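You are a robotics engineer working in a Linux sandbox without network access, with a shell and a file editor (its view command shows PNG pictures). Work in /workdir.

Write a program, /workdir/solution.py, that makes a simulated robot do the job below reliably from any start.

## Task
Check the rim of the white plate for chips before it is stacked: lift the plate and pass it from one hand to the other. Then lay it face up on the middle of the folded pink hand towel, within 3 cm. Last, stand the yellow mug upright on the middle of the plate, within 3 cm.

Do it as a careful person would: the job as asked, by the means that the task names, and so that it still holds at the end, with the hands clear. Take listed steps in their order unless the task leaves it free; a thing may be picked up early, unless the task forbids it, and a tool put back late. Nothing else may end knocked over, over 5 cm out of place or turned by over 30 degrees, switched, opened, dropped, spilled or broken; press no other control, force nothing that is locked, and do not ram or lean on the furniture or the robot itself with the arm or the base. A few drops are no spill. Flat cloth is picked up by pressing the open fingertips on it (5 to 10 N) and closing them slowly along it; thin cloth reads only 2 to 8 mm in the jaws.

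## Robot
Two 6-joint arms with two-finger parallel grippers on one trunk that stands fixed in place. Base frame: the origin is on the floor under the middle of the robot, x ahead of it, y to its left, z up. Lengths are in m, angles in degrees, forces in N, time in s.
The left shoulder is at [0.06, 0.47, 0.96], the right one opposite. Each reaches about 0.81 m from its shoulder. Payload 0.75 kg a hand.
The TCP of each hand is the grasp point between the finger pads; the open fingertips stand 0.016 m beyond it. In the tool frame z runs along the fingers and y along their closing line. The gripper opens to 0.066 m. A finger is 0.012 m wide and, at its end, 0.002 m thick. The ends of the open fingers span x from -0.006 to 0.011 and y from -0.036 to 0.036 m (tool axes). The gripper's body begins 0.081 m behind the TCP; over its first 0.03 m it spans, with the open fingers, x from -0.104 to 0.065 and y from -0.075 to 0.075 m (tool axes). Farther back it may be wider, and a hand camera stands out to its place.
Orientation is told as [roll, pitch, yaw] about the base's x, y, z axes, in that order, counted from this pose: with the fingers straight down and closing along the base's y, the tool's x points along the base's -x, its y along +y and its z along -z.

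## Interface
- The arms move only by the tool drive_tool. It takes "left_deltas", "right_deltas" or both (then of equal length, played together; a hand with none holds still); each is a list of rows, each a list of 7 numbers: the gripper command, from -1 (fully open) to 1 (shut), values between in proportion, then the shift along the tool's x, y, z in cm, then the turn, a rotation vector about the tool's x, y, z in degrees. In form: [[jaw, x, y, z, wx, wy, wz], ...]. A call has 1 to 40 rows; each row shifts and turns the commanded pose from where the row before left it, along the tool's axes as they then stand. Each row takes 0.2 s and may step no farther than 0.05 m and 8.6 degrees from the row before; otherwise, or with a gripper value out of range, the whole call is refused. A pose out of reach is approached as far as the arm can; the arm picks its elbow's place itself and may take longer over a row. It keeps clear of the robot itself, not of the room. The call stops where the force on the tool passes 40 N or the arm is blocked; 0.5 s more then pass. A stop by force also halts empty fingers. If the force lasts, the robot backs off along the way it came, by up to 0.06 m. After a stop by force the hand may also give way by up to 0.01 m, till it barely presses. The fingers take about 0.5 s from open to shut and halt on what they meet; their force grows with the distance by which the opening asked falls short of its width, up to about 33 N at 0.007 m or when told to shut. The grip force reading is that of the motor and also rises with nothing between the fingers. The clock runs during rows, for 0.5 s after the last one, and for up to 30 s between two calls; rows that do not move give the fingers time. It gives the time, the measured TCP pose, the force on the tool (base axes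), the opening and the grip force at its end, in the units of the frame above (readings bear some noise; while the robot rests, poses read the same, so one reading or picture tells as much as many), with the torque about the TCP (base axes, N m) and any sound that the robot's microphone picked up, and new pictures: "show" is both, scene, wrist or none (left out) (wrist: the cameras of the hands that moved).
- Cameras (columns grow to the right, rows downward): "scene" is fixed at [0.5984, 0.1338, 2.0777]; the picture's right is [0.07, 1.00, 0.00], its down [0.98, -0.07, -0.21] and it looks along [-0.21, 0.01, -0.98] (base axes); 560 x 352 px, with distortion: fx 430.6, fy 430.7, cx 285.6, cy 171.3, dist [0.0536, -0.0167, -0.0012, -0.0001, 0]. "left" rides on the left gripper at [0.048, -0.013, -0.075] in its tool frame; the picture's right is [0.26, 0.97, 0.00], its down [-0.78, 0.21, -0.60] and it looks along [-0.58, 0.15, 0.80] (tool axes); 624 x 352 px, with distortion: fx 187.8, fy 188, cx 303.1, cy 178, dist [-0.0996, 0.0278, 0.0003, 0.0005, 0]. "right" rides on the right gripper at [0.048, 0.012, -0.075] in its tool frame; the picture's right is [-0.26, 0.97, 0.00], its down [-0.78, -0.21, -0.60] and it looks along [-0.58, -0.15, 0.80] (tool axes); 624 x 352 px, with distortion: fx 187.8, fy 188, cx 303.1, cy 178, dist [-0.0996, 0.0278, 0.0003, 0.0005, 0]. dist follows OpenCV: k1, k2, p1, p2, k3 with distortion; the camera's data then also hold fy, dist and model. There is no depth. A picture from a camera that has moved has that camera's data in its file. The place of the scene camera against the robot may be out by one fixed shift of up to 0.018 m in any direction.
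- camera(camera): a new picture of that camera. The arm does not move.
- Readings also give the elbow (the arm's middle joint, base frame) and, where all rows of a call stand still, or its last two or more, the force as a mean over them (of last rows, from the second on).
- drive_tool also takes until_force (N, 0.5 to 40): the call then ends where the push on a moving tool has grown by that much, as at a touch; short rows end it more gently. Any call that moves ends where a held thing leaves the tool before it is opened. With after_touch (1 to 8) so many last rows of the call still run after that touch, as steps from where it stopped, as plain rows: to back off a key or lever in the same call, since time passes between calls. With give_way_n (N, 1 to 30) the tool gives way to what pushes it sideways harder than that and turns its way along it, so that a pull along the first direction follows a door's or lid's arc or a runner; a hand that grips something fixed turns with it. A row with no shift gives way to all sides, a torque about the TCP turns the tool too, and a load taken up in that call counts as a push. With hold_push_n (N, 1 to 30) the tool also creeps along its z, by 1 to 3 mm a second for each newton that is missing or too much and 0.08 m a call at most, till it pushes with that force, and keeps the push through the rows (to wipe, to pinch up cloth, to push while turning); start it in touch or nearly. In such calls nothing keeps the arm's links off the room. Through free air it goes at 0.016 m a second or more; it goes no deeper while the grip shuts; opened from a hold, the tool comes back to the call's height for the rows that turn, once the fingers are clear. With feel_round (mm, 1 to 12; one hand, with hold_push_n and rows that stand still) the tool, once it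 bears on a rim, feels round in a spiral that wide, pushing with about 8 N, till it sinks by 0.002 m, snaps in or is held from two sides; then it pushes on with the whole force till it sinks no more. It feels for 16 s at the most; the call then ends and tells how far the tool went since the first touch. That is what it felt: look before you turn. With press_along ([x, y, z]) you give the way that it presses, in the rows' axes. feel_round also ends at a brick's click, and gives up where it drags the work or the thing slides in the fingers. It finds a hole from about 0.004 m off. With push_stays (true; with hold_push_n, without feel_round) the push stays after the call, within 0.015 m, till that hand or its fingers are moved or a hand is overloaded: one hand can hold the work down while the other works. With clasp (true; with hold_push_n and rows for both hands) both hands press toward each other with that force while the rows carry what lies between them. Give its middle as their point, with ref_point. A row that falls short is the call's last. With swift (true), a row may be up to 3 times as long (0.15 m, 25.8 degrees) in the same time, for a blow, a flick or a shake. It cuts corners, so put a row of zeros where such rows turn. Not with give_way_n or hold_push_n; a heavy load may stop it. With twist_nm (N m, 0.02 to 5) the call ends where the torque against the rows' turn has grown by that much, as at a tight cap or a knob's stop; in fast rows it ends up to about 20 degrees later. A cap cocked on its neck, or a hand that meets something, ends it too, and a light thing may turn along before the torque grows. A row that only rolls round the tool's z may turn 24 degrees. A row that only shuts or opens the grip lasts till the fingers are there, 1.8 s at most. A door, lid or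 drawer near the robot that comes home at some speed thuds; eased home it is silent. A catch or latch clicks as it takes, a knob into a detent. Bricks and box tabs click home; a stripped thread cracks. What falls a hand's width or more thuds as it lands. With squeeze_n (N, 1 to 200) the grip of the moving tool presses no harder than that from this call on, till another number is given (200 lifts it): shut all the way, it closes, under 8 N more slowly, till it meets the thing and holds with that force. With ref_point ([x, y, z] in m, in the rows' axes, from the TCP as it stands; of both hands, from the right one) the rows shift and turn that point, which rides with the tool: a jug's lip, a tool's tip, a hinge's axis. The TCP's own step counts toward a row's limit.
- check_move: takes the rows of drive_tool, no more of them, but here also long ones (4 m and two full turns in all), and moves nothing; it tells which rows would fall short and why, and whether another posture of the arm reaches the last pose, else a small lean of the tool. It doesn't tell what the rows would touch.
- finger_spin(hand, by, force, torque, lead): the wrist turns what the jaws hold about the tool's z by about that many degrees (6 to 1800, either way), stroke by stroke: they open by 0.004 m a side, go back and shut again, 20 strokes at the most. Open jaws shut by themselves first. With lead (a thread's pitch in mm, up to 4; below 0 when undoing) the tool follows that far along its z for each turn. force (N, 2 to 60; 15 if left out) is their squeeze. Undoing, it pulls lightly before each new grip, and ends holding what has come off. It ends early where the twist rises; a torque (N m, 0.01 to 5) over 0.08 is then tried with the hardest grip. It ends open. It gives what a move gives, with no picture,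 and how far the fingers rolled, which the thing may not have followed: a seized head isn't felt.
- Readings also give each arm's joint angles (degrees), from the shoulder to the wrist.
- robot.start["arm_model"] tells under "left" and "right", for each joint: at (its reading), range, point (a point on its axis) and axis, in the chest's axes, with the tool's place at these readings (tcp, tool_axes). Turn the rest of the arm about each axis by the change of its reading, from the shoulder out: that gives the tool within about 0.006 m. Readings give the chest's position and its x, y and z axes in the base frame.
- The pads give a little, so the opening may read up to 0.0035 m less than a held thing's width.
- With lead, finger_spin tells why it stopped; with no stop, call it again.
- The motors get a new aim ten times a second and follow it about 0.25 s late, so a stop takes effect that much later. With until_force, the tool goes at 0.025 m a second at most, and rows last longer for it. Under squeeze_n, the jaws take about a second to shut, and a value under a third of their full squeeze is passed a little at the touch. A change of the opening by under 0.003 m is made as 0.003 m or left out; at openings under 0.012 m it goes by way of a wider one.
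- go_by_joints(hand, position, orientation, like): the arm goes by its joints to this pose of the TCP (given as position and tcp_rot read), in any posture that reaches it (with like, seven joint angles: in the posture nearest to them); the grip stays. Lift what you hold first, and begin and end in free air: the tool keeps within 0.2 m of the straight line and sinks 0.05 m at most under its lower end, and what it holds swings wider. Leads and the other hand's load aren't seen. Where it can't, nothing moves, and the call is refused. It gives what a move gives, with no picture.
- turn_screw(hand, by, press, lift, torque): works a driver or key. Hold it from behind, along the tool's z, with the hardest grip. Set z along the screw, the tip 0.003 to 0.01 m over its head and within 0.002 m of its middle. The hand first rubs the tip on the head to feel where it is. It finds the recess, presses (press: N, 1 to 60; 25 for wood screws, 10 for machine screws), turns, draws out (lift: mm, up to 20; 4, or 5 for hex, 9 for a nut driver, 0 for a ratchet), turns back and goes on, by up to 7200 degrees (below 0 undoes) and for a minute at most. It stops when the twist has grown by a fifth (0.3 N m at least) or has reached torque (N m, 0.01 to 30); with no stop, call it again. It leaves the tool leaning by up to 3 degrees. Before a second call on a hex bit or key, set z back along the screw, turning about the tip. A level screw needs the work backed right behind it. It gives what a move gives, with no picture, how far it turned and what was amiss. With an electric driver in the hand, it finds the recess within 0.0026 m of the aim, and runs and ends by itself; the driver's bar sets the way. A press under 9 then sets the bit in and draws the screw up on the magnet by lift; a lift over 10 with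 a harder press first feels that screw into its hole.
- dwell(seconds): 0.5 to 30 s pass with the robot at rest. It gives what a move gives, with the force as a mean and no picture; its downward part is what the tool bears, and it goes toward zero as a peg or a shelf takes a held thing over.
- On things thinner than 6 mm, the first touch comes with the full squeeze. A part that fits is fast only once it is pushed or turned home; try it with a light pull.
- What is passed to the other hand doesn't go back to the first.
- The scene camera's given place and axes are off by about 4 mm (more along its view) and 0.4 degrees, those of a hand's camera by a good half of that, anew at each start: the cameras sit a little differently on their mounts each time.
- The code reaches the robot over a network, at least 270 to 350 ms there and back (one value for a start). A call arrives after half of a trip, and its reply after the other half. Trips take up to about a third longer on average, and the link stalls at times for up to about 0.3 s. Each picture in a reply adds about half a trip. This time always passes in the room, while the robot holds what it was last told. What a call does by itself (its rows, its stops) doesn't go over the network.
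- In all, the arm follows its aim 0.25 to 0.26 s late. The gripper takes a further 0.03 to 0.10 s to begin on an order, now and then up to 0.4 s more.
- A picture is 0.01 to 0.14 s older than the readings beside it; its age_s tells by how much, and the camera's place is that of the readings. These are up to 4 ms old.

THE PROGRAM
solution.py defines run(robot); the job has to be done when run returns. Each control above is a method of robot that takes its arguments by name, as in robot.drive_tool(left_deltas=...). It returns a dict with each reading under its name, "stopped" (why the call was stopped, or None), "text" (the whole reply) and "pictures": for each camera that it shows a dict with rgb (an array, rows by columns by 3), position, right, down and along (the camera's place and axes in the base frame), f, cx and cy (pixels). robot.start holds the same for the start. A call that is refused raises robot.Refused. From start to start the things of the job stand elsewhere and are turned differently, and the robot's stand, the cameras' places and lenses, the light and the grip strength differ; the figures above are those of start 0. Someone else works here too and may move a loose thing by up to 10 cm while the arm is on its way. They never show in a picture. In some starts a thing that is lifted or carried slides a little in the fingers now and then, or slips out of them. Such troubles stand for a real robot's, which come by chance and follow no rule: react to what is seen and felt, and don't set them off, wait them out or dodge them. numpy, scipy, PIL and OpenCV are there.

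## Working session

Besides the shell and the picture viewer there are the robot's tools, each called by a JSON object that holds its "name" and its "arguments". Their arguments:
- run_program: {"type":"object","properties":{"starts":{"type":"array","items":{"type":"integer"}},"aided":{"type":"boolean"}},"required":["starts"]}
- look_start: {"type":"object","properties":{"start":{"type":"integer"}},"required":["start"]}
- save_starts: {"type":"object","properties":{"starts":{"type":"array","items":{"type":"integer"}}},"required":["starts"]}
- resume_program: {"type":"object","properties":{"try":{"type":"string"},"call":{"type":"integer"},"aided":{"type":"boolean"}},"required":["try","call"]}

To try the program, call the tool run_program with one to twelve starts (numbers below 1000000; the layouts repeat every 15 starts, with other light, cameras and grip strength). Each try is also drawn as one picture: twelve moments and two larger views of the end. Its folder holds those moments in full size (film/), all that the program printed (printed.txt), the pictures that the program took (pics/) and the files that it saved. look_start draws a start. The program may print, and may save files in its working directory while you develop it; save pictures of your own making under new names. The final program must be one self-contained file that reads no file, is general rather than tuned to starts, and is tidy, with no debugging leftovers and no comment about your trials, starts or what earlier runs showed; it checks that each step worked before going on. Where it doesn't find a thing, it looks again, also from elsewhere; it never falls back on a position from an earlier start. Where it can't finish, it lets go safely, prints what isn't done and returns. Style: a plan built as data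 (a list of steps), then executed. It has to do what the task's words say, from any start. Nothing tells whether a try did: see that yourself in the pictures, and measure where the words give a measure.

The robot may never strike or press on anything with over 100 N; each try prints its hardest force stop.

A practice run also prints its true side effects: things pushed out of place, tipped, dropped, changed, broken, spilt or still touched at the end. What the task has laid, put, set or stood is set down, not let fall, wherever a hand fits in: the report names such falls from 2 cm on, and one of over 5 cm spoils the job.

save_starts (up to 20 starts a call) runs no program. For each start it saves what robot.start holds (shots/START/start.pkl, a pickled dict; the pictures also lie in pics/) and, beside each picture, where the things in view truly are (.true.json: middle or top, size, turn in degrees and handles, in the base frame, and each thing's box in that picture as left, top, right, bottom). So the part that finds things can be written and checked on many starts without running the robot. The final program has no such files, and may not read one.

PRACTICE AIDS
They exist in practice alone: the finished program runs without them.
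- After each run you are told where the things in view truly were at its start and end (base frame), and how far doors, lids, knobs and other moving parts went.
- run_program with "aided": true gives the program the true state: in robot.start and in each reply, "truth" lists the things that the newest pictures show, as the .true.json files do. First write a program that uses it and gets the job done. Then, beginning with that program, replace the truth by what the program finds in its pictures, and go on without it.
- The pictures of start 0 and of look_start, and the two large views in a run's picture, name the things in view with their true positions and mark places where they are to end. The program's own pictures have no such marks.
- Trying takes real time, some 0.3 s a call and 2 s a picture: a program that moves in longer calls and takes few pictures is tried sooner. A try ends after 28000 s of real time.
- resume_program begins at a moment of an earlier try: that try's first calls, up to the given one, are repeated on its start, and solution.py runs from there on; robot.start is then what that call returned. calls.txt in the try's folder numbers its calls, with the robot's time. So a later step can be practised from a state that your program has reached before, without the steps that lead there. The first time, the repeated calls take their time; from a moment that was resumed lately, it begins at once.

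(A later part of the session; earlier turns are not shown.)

View /tmp/m0.png

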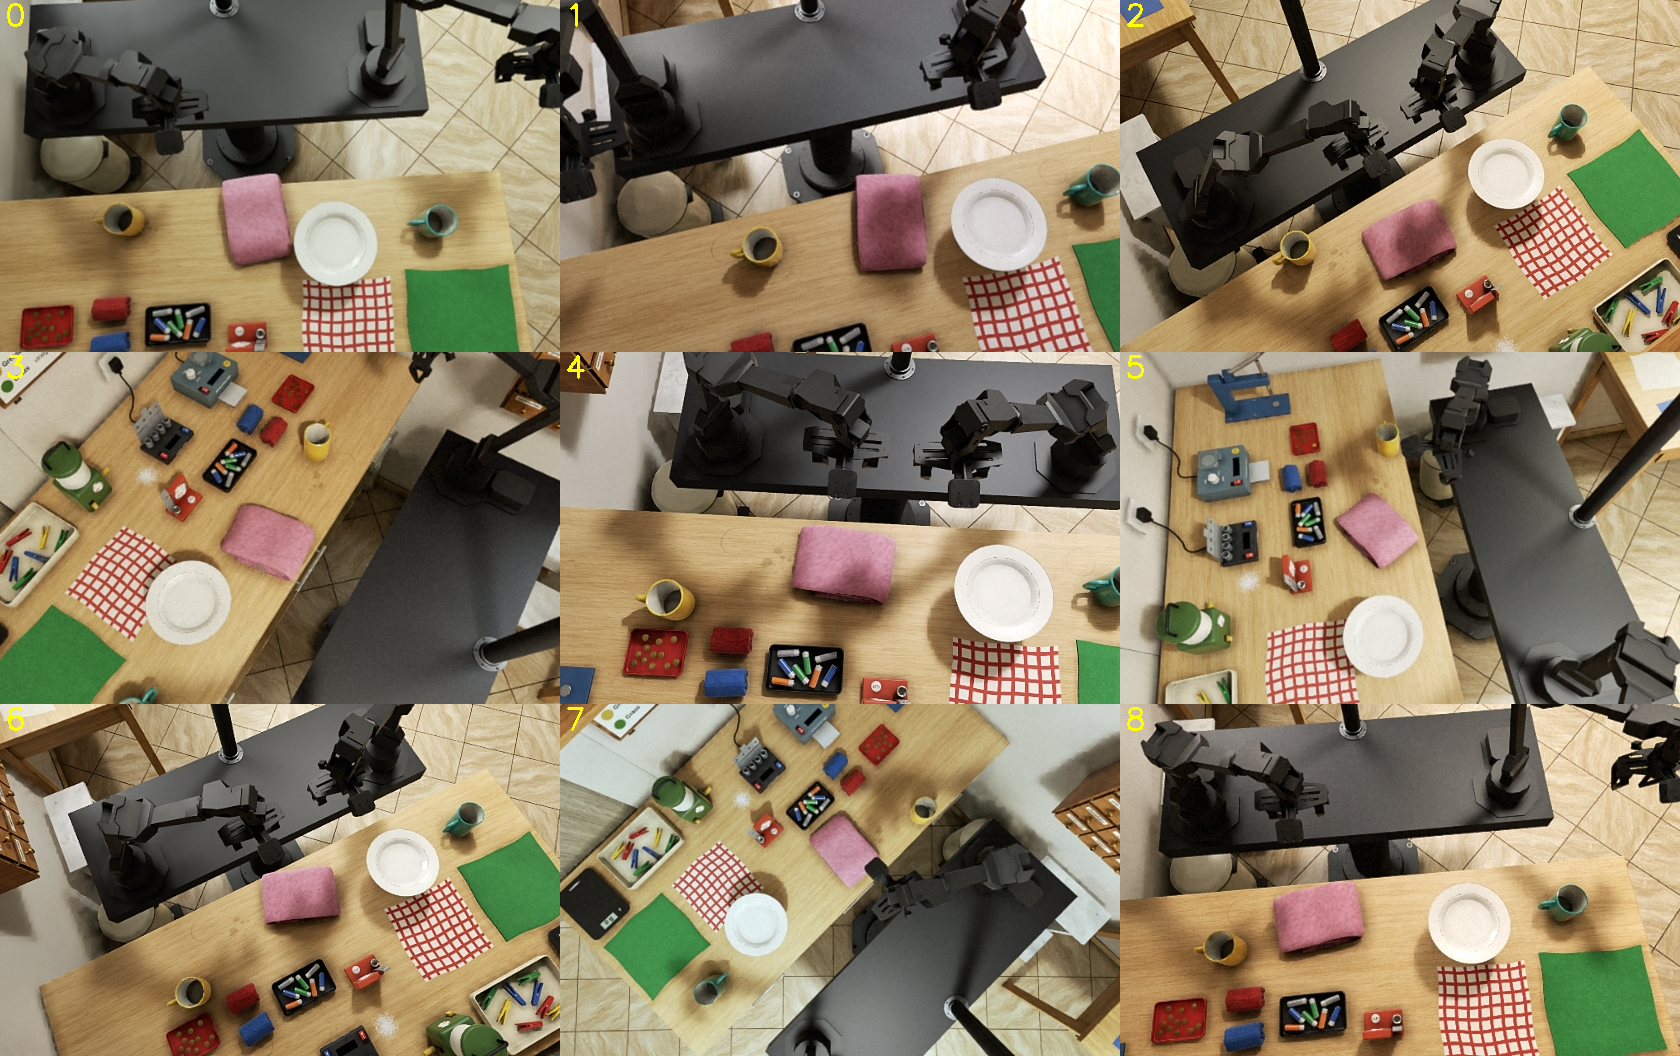

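View /tmp/m1.png

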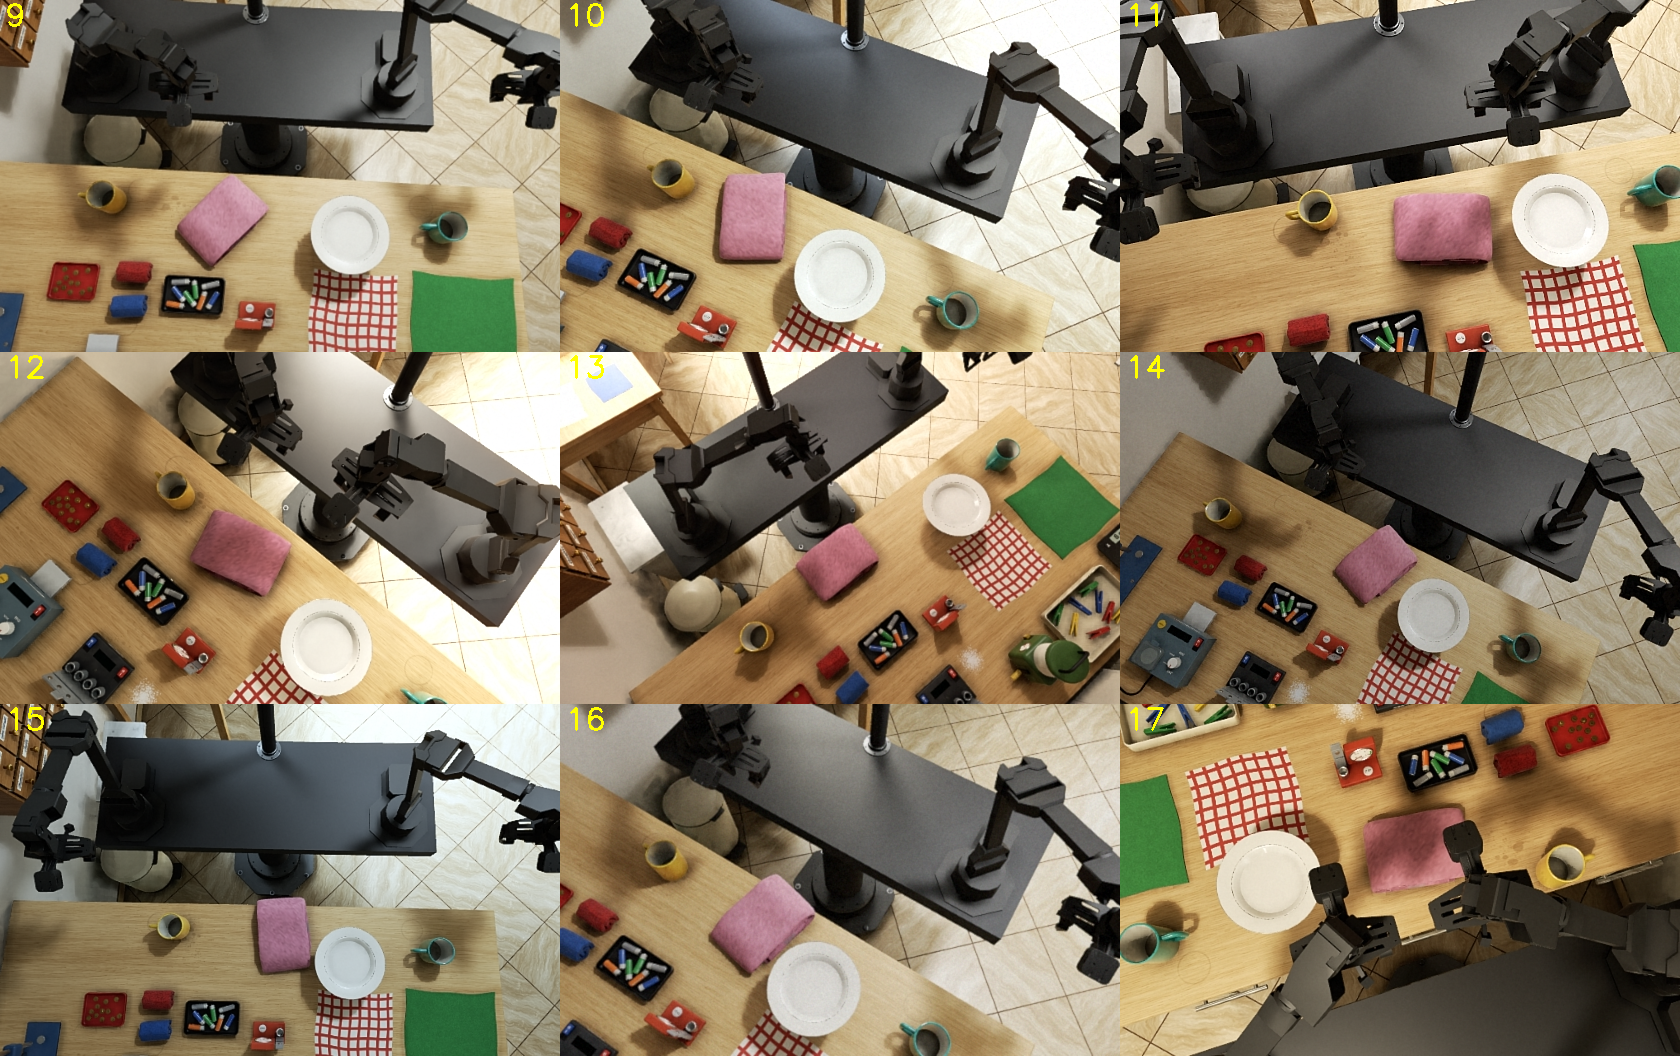

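```bash
cd /workdir; python3 -c "
import pickle,json,numpy as np,cv2
ims=[]
for s,c in [(1,'left'),(2,'left'),(18,'left'),(12,'left'),(1,'right'),(11,'right')]:
    d=pickle.load(open(f'shots/{s}/start.pkl','rb'))
    im=d['pictures'][c]['rgb'][:,:,::-1].copy()
    print(s,c,{k:v for k,v in d['pictures'][c].items() if k!='rgb'},im.shape)
    im=cv2.resize(im,(936,528),interpolation=cv2.INTER_CUBIC)
    cv2.putText(im,str(s)+c,(5,25),0,1,(0,255,255),2)
    ims.append(im)
cv2.imwrite('/tmp/m0.png',np.vstack([np.hstack(ims[i*2:i*2+2]) for i in range(3)]))
ims=[]
for s in [1,4,11,17]:
    d=pickle.load(open(f'shots/{s}/start.pkl','rb'))
    t=json.load(open(f'shots/{s}/pics/000_scene.true.json'))
    im=d['pictures']['scene']['rgb'][:,:,::-1].copy()
    row=[]
    for th in t['things'][:3]:
        b=th['box']; cx=(b[0]+b[2])//2; cy=(b[1]+b[3])//2; h=max(b[2]-b[0],b[3]-b[1])//2+8
        row.append(cv2.resize(im[max(0,cy-h):cy+h,max(0,cx-h):cx+h],(380,380),interpolation=cv2.INTER_CUBIC))
    ims.append(np.vstack(row))
cv2.imwrite('/tmp/m1.png',np.hstack(ims))
"
```

```text
1 left {'position': array([0.2453, 0.1855, 1.2305]), 'right': array([-0.2546,  0.967 ,  0.0066]), 'down': array([0.7804, 0.2013, 0.592 ]), 'along': array([ 0.5712,  0.1559, -0.8059]), 'f': 187.8, 'cx': 303.1, 'cy': 178.0, 'fy': 188.0, 'dist': array([-0.0996,  0.0278,  0.0003,  0.0005,  0.    ]), 'model': 'radial', 'age_s': 0.083} (352, 624, 3)
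2 left {'position': array([0.2123, 0.1146, 1.2297]), 'right': array([-0.2571,  0.9664,  0.0115]), 'down': array([0.7783, 0.1999, 0.5953]), 'along': array([ 0.5729,  0.1621, -0.8035]), 'f': 187.8, 'cx': 303.1, 'cy': 178.0, 'fy': 188.0, 'dist': array([-0.0996,  0.0278,  0.0003,  0.0005,  0.    ]), 'model': 'radial', 'age_s': 0.023} (352, 624, 3)
18 left {'position': array([0.2476, 0.1865, 1.2298]), 'right': array([-0.2535,  0.9673,  0.0098]), 'down': array([0.7809, 0.1986, 0.5922]), 'along': array([ 0.5709,  0.1578, -0.8058]), 'f': 187.8, 'cx': 303.1, 'cy': 178.0, 'fy': 188.0, 'dist': array([-0.0996,  0.0278,  0.0003,  0.0005,  0.    ]), 'model': 'radial', 'age_s': 0.025} (352, 624, 3)
12 left {'position': array([0.2076, 0.1232, 1.2558]), 'right': array([-0.2534,  0.9674,  0.0068]), 'down': array([0.7786, 0.1998, 0.5949]), 'along': array([ 0.5741,  0.1561, -0.8038]), 'f': 187.8, 'cx': 303.1, 'cy': 178.0, 'fy': 188.0, 'dist': array([-0.0996,  0.0278,  0.0003,  0.0005,  0.    ]), 'model': 'radial', 'age_s': 0.103} (352, 624, 3)
1 right {'position': array([ 0.2543, -0.4576,  1.2338]), 'right': array([ 0.2604,  0.9655, -0.0046]), 'down': array([ 0.7796, -0.2075,  0.5909]), 'along': array([ 0.5695, -0.1575, -0.8068]), 'f': 187.8, 'cx': 303.1, 'cy': 178.0, 'fy': 188.0, 'dist': array([-0.0996,  0.0278,  0.0003,  0.0005,  0.    ]), 'model': 'radial', 'age_s': 0.072} (352, 624, 3)
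11 right {'position': array([ 0.2524, -0.4581,  1.2341]), 'right': array([ 0.2558,  0.9667, -0.0048]), 'down': array([ 0.7799, -0.2034,  0.5919]), 'along': array([ 0.5712, -0.1553, -0.806 ]), 'f': 187.8, 'cx': 303.1, 'cy': 178.0, 'fy': 188.0, 'dist': array([-0.0996,  0.0278,  0.0003,  0.0005,  0.    ]), 'model': 'radial', 'age_s': 0.021} (352, 624, 3)
```

View /tmp/m0.png

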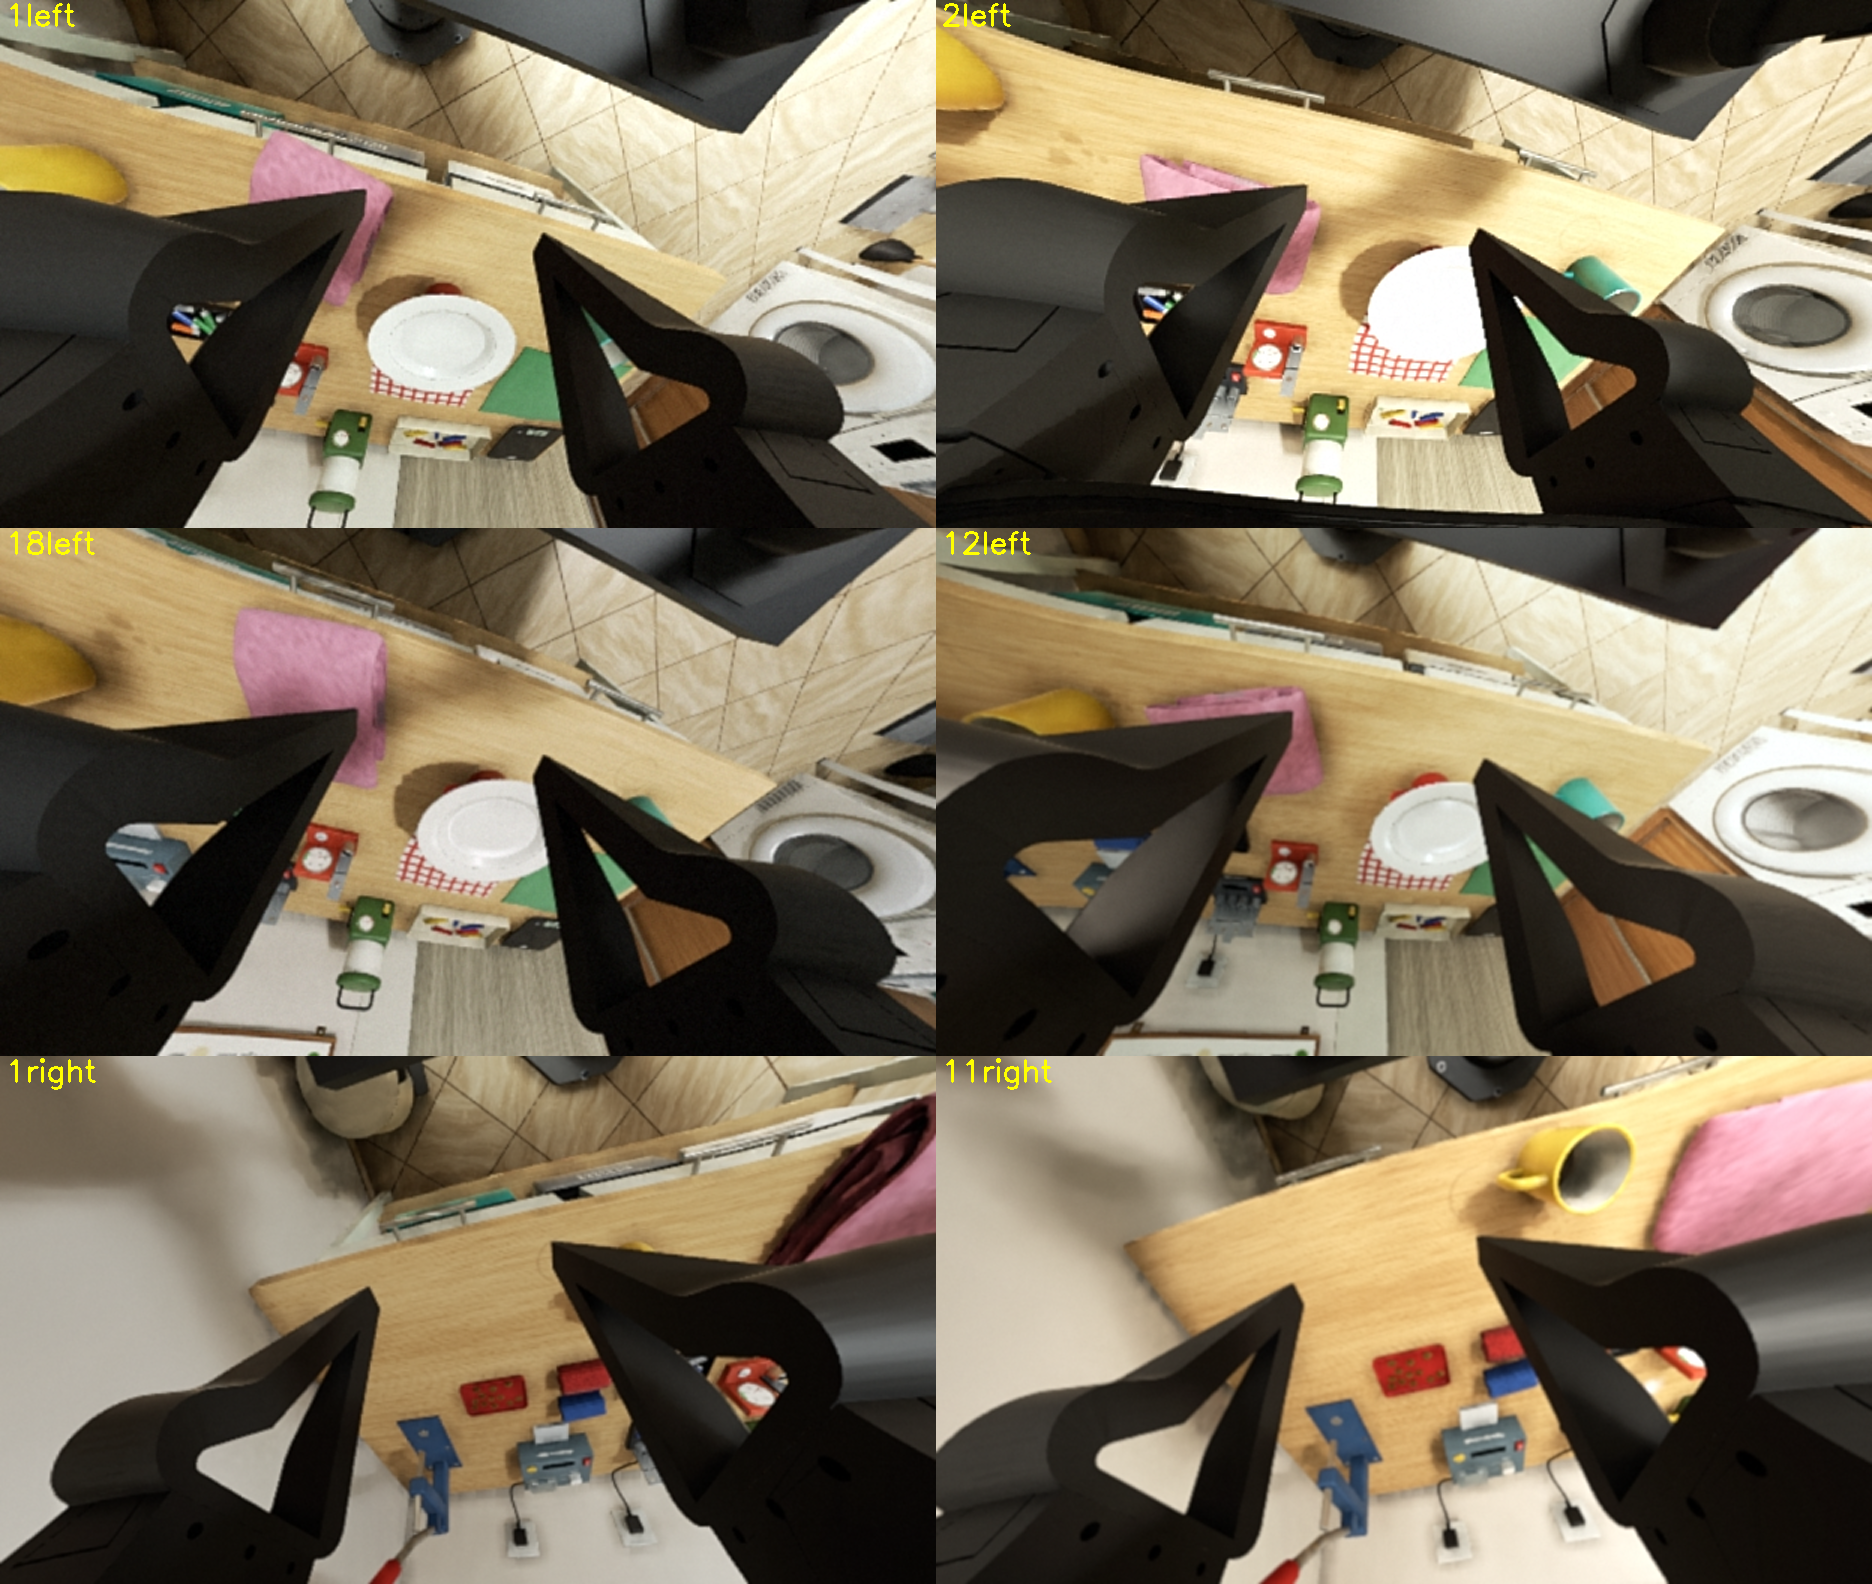

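View /tmp/m1.png

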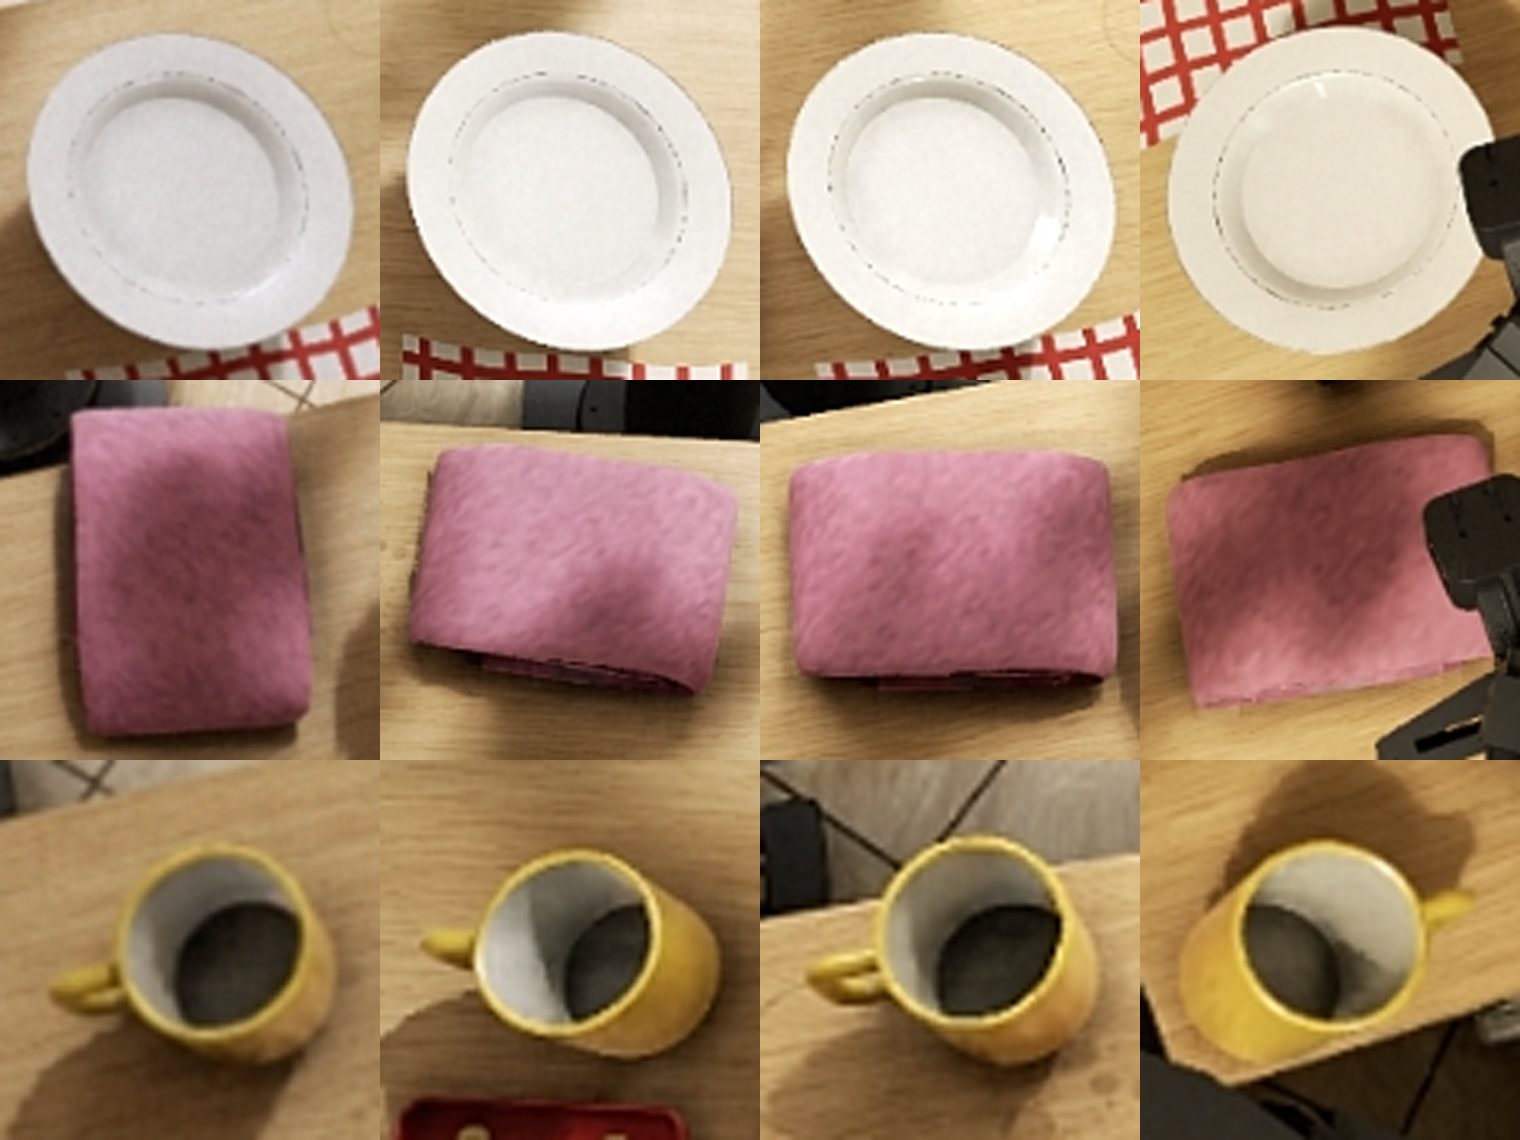

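```bash
mkdir -p /workdir/dev; cd /workdir; cat > solution.py <<'EOF'
import numpy as np, pickle
from scipy.spatial.transform import Rotation as Rot
R0=np.diag([-1.,1,-1])
def rpy2R(r): return Rot.from_euler('xyz',r,degrees=True).as_matrix()@R0
def R2rpy(R): return Rot.from_matrix(R@R0).as_euler('xyz',degrees=True)
def side(head,tilt,ysign):
    h,t=np.radians([head,tilt])
    z=np.array([np.cos(h)*np.cos(t),np.sin(h)*np.cos(t),-np.sin(t)])
    up=np.array([np.cos(h)*np.sin(t),np.sin(h)*np.sin(t),np.cos(t)])
    y=ysign*up
    return np.c_[np.cross(y,z),y,z]
LOG=[]
def show(tag,r,h='left'):
    LOG.append((tag,r))
    print(tag,r['t'],r[h+'_position'],r[h+'_tcp_rot'],r[h+'_force'],r[h+'_finger_gap'],r[h+'_gripper_force'],r[h+'_joint angles'],r['stopped'])
def run(robot):
    print([a for a in dir(robot) if not a.startswith('_')])
    print(robot.start['truth'])
    for i in range(3):
        r=robot.drive_tool(left_deltas=[[-1,0,0,0,0,0,0]]); show('zero',r)
    print(r['text']); print(r.keys())
    for i in range(2):
        r=robot.drive_tool(left_deltas=[[-1,0,0,-1,0,0,0]]*2); show('up',r)
        r=robot.drive_tool(left_deltas=[[-1,0,0,1,0,0,0]]*2); show('down',r)
    for i in range(5):
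        r=robot.drive_tool(left_deltas=[[-1,0,0,-.2,0,0,0]]); show('up2mm',r)
    r=robot.check_move(left_deltas=[[-1,0,0,-60,0,0,0]]); print({k:v for k,v in r.items()})
    c=np.array([0.56,0.27,0.975]); sh=np.array([0.06,0.47])
    head=np.degrees(np.arctan2(*(c[:2]-sh)[::-1]))
    R=side(head,15,-1); d=np.array([np.cos(np.radians(head)),np.sin(np.radians(head)),0])
    p=c-d*0.15+[0,0,0.12]
    r=robot.go_by_joints(hand='left',position=p.tolist(),orientation=R2rpy(R).tolist(),like=[-head,-30,0,140,0,-20,90]); show('gbj',r); print(r['text']); print(p,R2rpy(R))
    r=robot.drive_tool(left_deltas=[[-1,0,0,0,0,0,0]],show='both'); show('look',r)
    v=R.T@np.array([0,0,-1.0])
    r=robot.drive_tool(left_deltas=[[-1,*v,0,0,0]]*5,show='both'); show('look',r)
    r=robot.drive_tool(left_deltas=[[-1,*v,0,0,0]]*5,show='both'); show('look',r)
    r=robot.drive_tool(left_deltas=[[-1,*v,0,0,0]]*3,show='both'); show('look',r)
    r=robot.drive_tool(left_deltas=[[-1,*v,0,0,0]]*2,show='both'); show('look',r)
    R=side(60,15,1); p=np.array([0.35,0.0,1.10])
    r=robot.go_by_joints(hand='right',position=p.tolist(),orientation=R2rpy(R).tolist(),like=[60,0,0,120,0,-20,90]); show('gbj',r,'right')
    v=R.T@np.array([0,0,-1.0])
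    r=robot.drive_tool(right_deltas=[[-1,*v,0,0,0]]*10,show='both'); show('look',r,'right')
    r=robot.camera(camera='scene'); print(r.keys(), r['text']); LOG.append(('cam',r))
    pickle.dump(LOG,open('log.pkl','wb'))
EOF
```

```text
(no output)
```

{"name": "run_program", "arguments": {"starts": [0], "aided": true}}

```text
start 0: the program ran to its end; ended at 34 s after 22 calls; force stops 0; side effects: none; picture: runs/002_start0/film.png
truly, at the start (base frame, m): plate middle [0.56, 0.27, 0.967], turned -90.0 degrees; folded hand towel middle [0.476, 0.07, 0.888], turned -174.0 degrees; mug middle [0.462, -0.3, 0.908], turned -90.0 degrees; mug middle [0.52, 0.531, 0.908], turned -90.0 degrees
truly, at the end (base frame, m): plate middle [0.56, 0.27, 0.967], turned -90.0 degrees; folded hand towel middle [0.476, 0.07, 0.888], turned -174.0 degrees; mug middle [0.462, -0.3, 0.908], turned -90.0 degrees; mug middle [0.56, 0.251, 0.908], turned -90.0 degrees; mug middle [0.52, 0.531, 0.908], turned -90.0 degrees; left bench drawer middle [0.572, 0.474, 0.721], slid to 0.0 (shut 0.0, open 0.328); middle bench drawer middle [0.572, -0.032, 0.722], slid to 0.0 (shut 0.0, open 0.328); checked tea towel middle [0.777, 0.298, 0.861], its own corners [[0.654, 0.423, 0.861], [0.65, 0.185, 0.861], [0.891, 0.178, 0.861], [0.896, 0.417, 0.861]], 100% lying open; rechargeable battery middle [0.713, -0.106, 0.871], turned 17.0 degrees; rechargeable battery middle [0.726, -0.148, 0.871], turned -76.0 degrees; rechargeable battery middle [0.708, -0.19, 0.871], turned -174.0 degrees; rechargeable battery middle [0.752, -0.096, 0.871], turned 62.0 degrees; battery tester test button middle [0.768, 0.01, 0.877], slid to -0.0 (shut 0.0, open 0.002); battery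 tray middle [0.74, -0.15, 0.87], turned -90.0 degrees
truly, parts that move: left bench drawer slides from 0 (shut) to 328 (open) mm: 0 at the start, 0 to 0 on the way, 0 at the end; middle bench drawer slides from 0 (shut) to 328 (open) mm: 0 at the start, 0 to 0 on the way, 0 at the end; battery tester test button slides from 0 (shut) to 2 (open) mm: -0 at the start, -0 to -0 on the way, -0 at the end
e', 'centre': [0.56, 0.27, 0.967], 'size': [0.21, 0.21, 0.024], 'yaw': -90.0, 'tilt': 0, 'foot_top_z': [0.955, 0.979]}, {'name': 'folded hand towel', 'centre': [0.476, 0.07, 0.888], 'size': [0.238, 0.176, 0.055], 'yaw': -174.0, 'tilt': 0, 'foot_top_z': [0.86, 0.915]}, {'name': 'mug', 'centre': [0.462, -0.3, 0.908], 'size': [0.117, 0.078, 0.095], 'yaw': -90.0, 'tilt': 0, 'foot_top_z': [0.86, 0.955], 'handles': [[0.462, -0.351, 0.914]]}, {'name': 'mug', 'centre': [0.52, 0.531, 0.908], 'size': [0.117, 0.078, 0.095], 'yaw': -90.0, 'tilt': 0, 'foot_top_z': [0.86, 0.955], 'handles': [[0.52, 0.48, 0.914]]}], 'pictures': {}}
gbj 17.3 [0.4242, 0.3255, 1.0844] [-73.0, -0.2, 68.5] [12.7, -5.6, 3.7] 0.066 0.1 [21.9, -25.8, 0.0, 138.0, 4.4, -5.1, 85.5] None
t: 17.3
left_position: [0.4242, 0.3255, 1.0844]
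left_tcp_rot: [-73.0, -0.2, 68.5]
left_force: [12.7, -5.6, 3.7]
left_wrist_torque: [0.24, 0.45, -0.05]
left_finger_gap: 0.066
left_gripper_force: 0.1
left_joint angles: [21.9, -25.8, 0.0, 138.0, 4.4, -5.1, 85.5]
left_elbow: [-0.0121, 0.4989, 1.256]
right_position: [0.2791, -0.0808, 1.1556]
right_tcp_rot: [-0.7, 0.3, 0.0]
right_force: [-1.1, -2.8, -3.4]
right_wrist_torque: [0.1, -0.04, -0.01]
right_finger_gap: 0.066
right_gripper_force: 0.1
right_joint angles: [60.6, 28.6, 0.0, 29.0, 0.0, 123.1, 60.6]
right_elbow: [0.156, -0.299, 1.195]
chest position: [0.0001, 0.0001, 0.9601]
chest axes: [[1.0, 0.0, 0.0], [0.0, 1.0, 0.0], [0.0, 0.0, 1.0]]
[0.4207285 0.3257086 1.095    ] [-75.           0.          68.19859051]
look 18.4 [0.4231, 0.3243, 1.0846] [-73.4, 0.2, 68.2] [12.3, -5.8, 2.9] 0.066 0.1 [21.8, -25.9, 0.0, 138.3, -0.6, -5.8, 90.7] None
look 20.6 [0.4209, 0.3263, 1.0462] [-74.7, 0.2, 68.3] [1.0, 1.0, 9.1] 0.066 0.1 [21.6, -21.9, 0.0, 144.6, -0.7, -17.4, 90.8] None
look 22.9 [0.4206, 0.326, 0.9955] [-74.7, 0.1, 68.1] [2.3, -0.7, 9.1] 0.066 0.1 [21.7, -13.2, 0.0, 149.7, -0.6, -31.2, 90.5] None
look 24.7 [0.4207, 0.3259, 0.9651] [-74.7, 0.1, 68.1] [2.8, -0.7, 9.2] 0.066 0.1 [21.7, -6.4, 0.0, 151.9, -0.4, -40.2, 90.3] None
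look 26.4 [0.4208, 0.3256, 0.9448] [-74.8, 0.1, 68.2] [5.0, 0.0, 9.6] 0.066 0.1 [21.8, -1.3, 0.0, 152.8, -0.2, -46.3, 90.2] None
gbj 30.3 [0.3551, 0.0033, 1.0774] [72.5, 0.0, -30.3] [9.2, 16.1, -0.4] 0.066 0.0 [57.2, 5.9, 0.0, 106.6, -26.0, -5.6, 115.0] None
look 33.2 [0.3503, -0.0015, 0.9984] [74.5, 0.2, -30.3] [3.2, 2.5, 7.1] 0.066 0.0 [57.4, 12.8, 0.0, 115.9, -5.9, -23.4, 94.9] None
dict_keys(['stopped', 'text', 'taken', 'truth', 'pictures']) taken
```

```bash
cd /workdir; ls -R runs/002_start0 | head -60; cut -c1-400 runs/002_start0/printed.txt | grep -v '^left_\|^right_\|^chest' | head -24; cut -c1-200 runs/002_start0/calls.txt | head -8
```

```text
runs/002_start0:
calls.txt
film
film.png
log.pkl
pics
printed.txt
solution.py

runs/002_start0/film:
00_0s.png
01_6s.png
02_11s.png
03_17s.png
04_18s.png
05_21s.png
06_23s.png
07_25s.png
08_26s.png
09_33s.png
10_34s.png
11_34s.png

runs/002_start0/pics:
000_left.json
000_left.png
000_right.json
000_right.png
000_scene.json
000_scene.png
018_left.json
018_left.png
018_scene.json
018_scene.png
019_left.json
019_left.png
019_scene.json
019_scene.png
020_left.json
020_left.png
020_scene.json
020_scene.png
021_left.json
021_left.png
021_scene.json
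021_scene.png
022_left.json
022_left.png
022_scene.json
022_scene.png
024_right.json
024_right.png
024_scene.json
024_scene.png
025_scene.json
025_scene.png
['Refused', 'start']
[{'name': 'plate', 'centre': [0.56, 0.27, 0.967], 'size': [0.21, 0.21, 0.024], 'yaw': -90.0, 'tilt': 0, 'foot_top_z': [0.955, 0.979]}, {'name': 'folded hand towel', 'centre': [0.476, 0.07, 0.888], 'size': [0.238, 0.176, 0.055], 'yaw': -174.0, 'tilt': 0, 'foot_top_z': [0.86, 0.915]}, {'name': 'mug', 'centre': [0.462, -0.3, 0.908], 'size': [0.117, 0.078, 0.095], 'yaw': -90.0, 'tilt': 0, 'foot_top_z'
zero 0.9 [0.2263, 0.6821, 1.147] [-1.2, 1.1, 0.1] [-1.4, -1.5, -3.4] 0.066 0.0 [-51.8, -13.8, 0.0, 88.1, -0.2, 107.4, -51.7] None
zero 2.0 [0.2264, 0.6821, 1.1471] [-1.2, 1.1, 0.1] [-1.0, -1.3, -2.9] 0.066 0.0 [-51.8, -13.8, 0.0, 88.1, -0.2, 107.4, -51.7] None
zero 3.1 [0.2264, 0.6821, 1.1471] [-1.2, 1.1, 0.1] [-1.1, -2.3, -2.8] 0.066 0.0 [-51.8, -13.8, 0.0, 88.1, -0.2, 107.4, -51.7] None
t: 3.1
left joints allow a turn about the tool's z of: [120.0, -220.0]
dict_keys(['stopped', 'text', 't', 'left_position', 'left_tcp_rot', 'left_force', 'left_mean force', 'left_wrist_torque', 'left_finger_gap', 'left_gripper_force', 'left_joint angles', 'left_elbow', 'right_position', 'right_tcp_rot', 'right_force', 'right_mean force', 'right_wrist_torque', 'right_finger_gap', 'right_gripper_force', 'right_joint angles', 'right_elbow', "left joints allow a turn abou
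up 4.4 [0.2254, 0.6802, 1.1672] [-1.1, 1.0, 0.1] [-7.1, -8.9, -13.3] 0.066 0.0 [-51.7, -13.1, 0.0, 83.4, -0.2, 111.2, -51.7] None
down 5.7 [0.2273, 0.6832, 1.1479] [-1.7, 1.5, 0.1] [7.1, 7.9, 11.3] 0.066 0.1 [-51.7, -13.0, 0.0, 87.2, -0.2, 108.1, -51.7] None
up 6.9 [0.2255, 0.6803, 1.166] [-1.2, 1.1, 0.1] [-8.0, -8.8, -13.0] 0.066 0.1 [-51.7, -13.1, 0.0, 83.6, -0.2, 111.0, -51.7] None
down 8.2 [0.2275, 0.6831, 1.1477] [-1.7, 1.5, 0.1] [6.3, 9.4, 10.6] 0.066 0.1 [-51.7, -13.1, 0.0, 87.2, -0.2, 108.1, -51.7] None
up2mm 9.3 [0.2273, 0.6828, 1.1469] [-1.8, 1.6, 0.1] [1.5, 1.0, -1.3] 0.066 0.0 [-51.7, -13.1, 0.0, 87.5, -0.2, 108.0, -51.7] None
up2mm 10.3 [0.2273, 0.6827, 1.1471] [-1.8, 1.6, 0.1] [-0.9, -0.8, -7.7] 0.066 0.1 [-51.7, -13.1, 0.0, 87.4, -0.2, 108.0, -51.7] None
up2mm 11.4 [0.227, 0.6825, 1.1496] [-1.7, 1.5, 0.1] [-4.0, -4.5, -11.3] 0.066 0.0 [-51.7, -13.1, 0.0, 86.9, -0.2, 108.4, -51.7] None
up2mm 12.5 [0.227, 0.6823, 1.1519] [-1.6, 1.4, 0.1] [-3.2, -4.9, -12.5] 0.066 0.1 [-51.7, -13.1, 0.0, 86.5, -0.2, 108.8, -51.7] None
up2mm 13.6 [0.2265, 0.6819, 1.1547] [-1.5, 1.4, 0.1] [-3.5, -6.8, -12.8] 0.066 0.1 [-51.7, -13.1, 0.0, 85.9, -0.2, 109.3, -51.7] None
{'stopped': None, 'text': 'left hand would fall short: row 1 (row 1: joint 5 at its end (1 is at the shoulder); short by 0.525 m and 0.0 degrees; no clear posture reaches the last pose from here)', 'left hand would fall short': 'row 1 (row 1: joint 5 at its end (1 is at the shoulder); short by 0.525 m and 0.0 degrees; no clear posture reaches the last pose from here)', 'truth': [{'name': 'plate', 
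gbj 17.3 [0.4242, 0.3255, 1.0844] [-73.0, -0.2, 68.5] [12.7, -5.6, 3.7] 0.066 0.1 [21.9, -25.8, 0.0, 138.0, 4.4, -5.1, 85.5] None
t: 17.3
[0.4207285 0.3257086 1.095    ] [-75.           0.          68.19859051]
look 18.4 [0.4231, 0.3243, 1.0846] [-73.4, 0.2, 68.2] [12.3, -5.8, 2.9] 0.066 0.1 [21.8, -25.9, 0.0, 138.3, -0.6, -5.8, 90.7] None
look 20.6 [0.4209, 0.3263, 1.0462] [-74.7, 0.2, 68.3] [1.0, 1.0, 9.1] 0.066 0.1 [21.6, -21.9, 0.0, 144.6, -0.7, -17.4, 90.8] None
look 22.9 [0.4206, 0.326, 0.9955] [-74.7, 0.1, 68.1] [2.3, -0.7, 9.1] 0.066 0.1 [21.7, -13.2, 0.0, 149.7, -0.6, -31.2, 90.5] None
1 0.9 s drive_tool
2 2.0 s drive_tool
3 3.1 s drive_tool
4 4.4 s drive_tool
5 5.7 s drive_tool
6 6.9 s drive_tool
7 8.2 s drive_tool
8 9.3 s drive_tool
```

View /workdir/runs/002_start0/film.png

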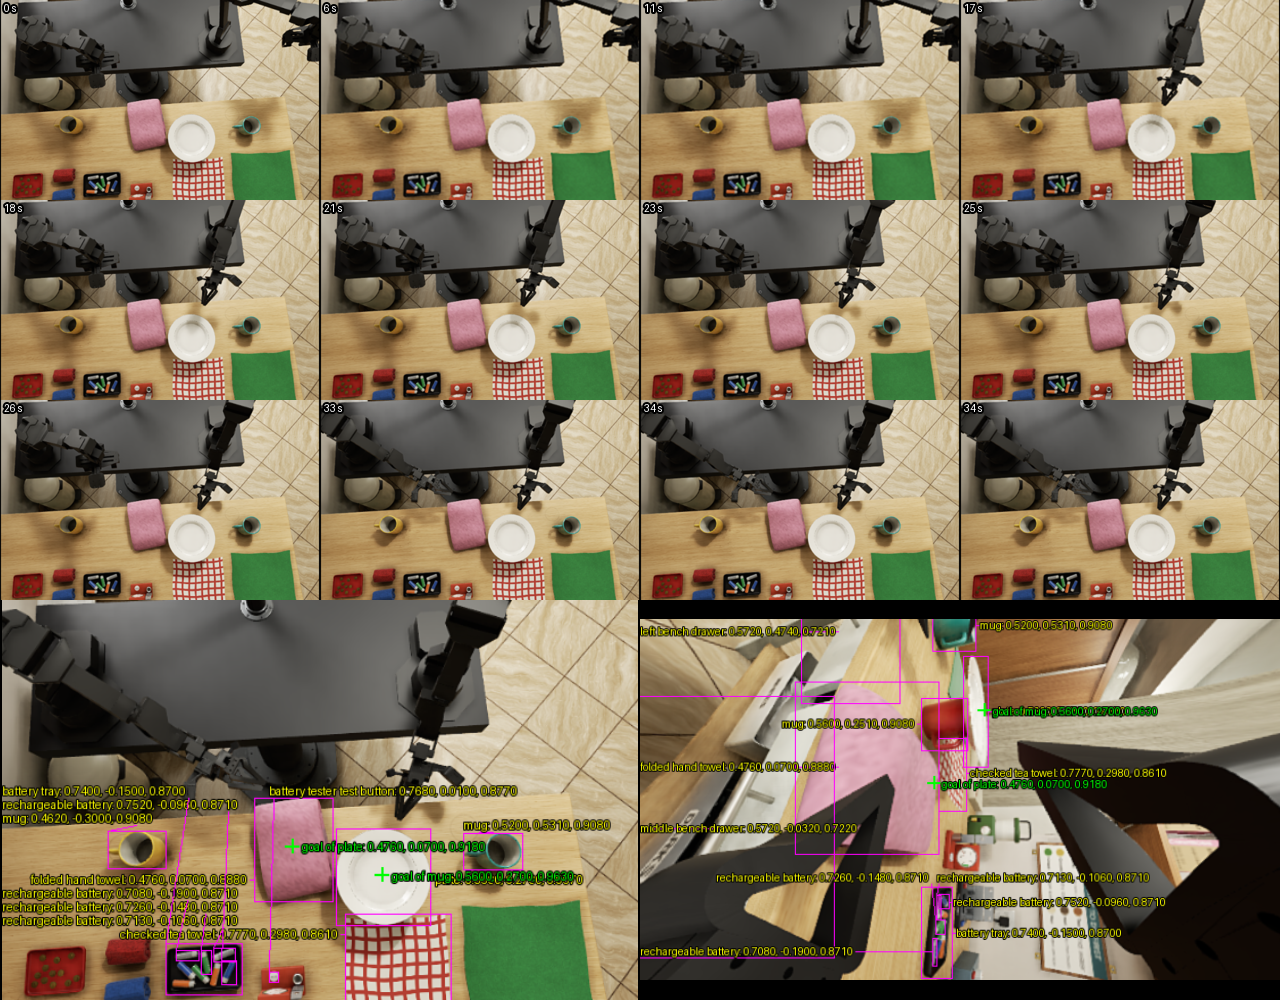

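```bash
cd /workdir; cat > dev/lib.py <<'EOF'
import numpy as np, cv2, pickle, json
from scipy.spatial.transform import Rotation as Rot
R0=np.diag([-1.,1,-1])
def rpy2R(r): return Rot.from_euler('xyz',r,degrees=True).as_matrix()@R0
def proj(c,P):
    P=np.atleast_2d(P)-np.array(c['position']); A=np.array([c['right'],c['down'],c['along']])
    q=P@A.T; x=q[:,0]/q[:,2]; y=q[:,1]/q[:,2]; k1,k2,p1,p2,k3=c['dist']; r=x*x+y*y
    s=1+k1*r+k2*r*r+k3*r**3
    return np.c_[c['cx']+c['f']*(x*s+2*p1*x*y+p2*(r+2*x*x)),c['cy']+c['fy']*(y*s+p1*(r+2*y*y)+2*p2*x*y)]
def circ(c,r,n=90):
    a=np.linspace(0,2*np.pi,n,endpoint=False); return np.array(c)+np.c_[r*np.cos(a),r*np.sin(a),0*a]
def load(run,n,cam):
    c=json.load(open(f'{run}/pics/{n:03d}_{cam}.json')); c['rgb']=cv2.imread(f'{run}/pics/{n:03d}_{cam}.png')[:,:,::-1].copy()
    for k in ('position','right','down','along','dist'): c[k]=np.array(c[k],float)
    return c
def big(c,s=2): return cv2.resize(c['rgb'][:,:,::-1].copy(),None,fx=s,fy=s,interpolation=cv2.INTER_CUBIC)
def dots(im,uv,col,s=2,r=1):
    for u in uv:
        if np.all(np.abs(u)<1e4): cv2.circle(im,(int(round((u[0]+.5)*s-.5)),int(round((u[1]+.5)*s-.5))),r,col,-1)
def grid(ims,n):
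    h=max(i.shape[0] for i in ims); w=max(i.shape[1] for i in ims)
    ims=[cv2.copyMakeBorder(i,0,h-i.shape[0],0,w-i.shape[1],cv2.BORDER_CONSTANT) for i in ims]
    while len(ims)%n: ims.append(ims[0]*0)
    return np.vstack([np.hstack(ims[i:i+n]) for i in range(0,len(ims),n)])
EOF
cd dev; python3 -c "
from lib import *
ims=[]
for n,cam in [(18,'left'),(19,'left'),(20,'left'),(21,'left'),(22,'left'),(24,'right')]:
    c=load('../runs/002_start0',n,cam); im=big(c,1.5)
    dots(im,proj(c,circ([.56,.27,.979],.105)),(255,0,0),1.5); ims.append(im)
cv2.imwrite('/tmp/a.png',grid(ims,2))
c=load('../runs/002_start0',25,'scene'); im=big(c,4); dots(im,proj(c,circ([.56,.27,.979],.105)),(255,0,0),4); dots(im,proj(c,[[0.4208, 0.3256, 0.9448],[0.3503, -0.0015, 0.9984]]),(0,0,255),4,3)
cv2.imwrite('/tmp/b.png',im[100:1200,300:1900])
"
```

```text
(no output)
```

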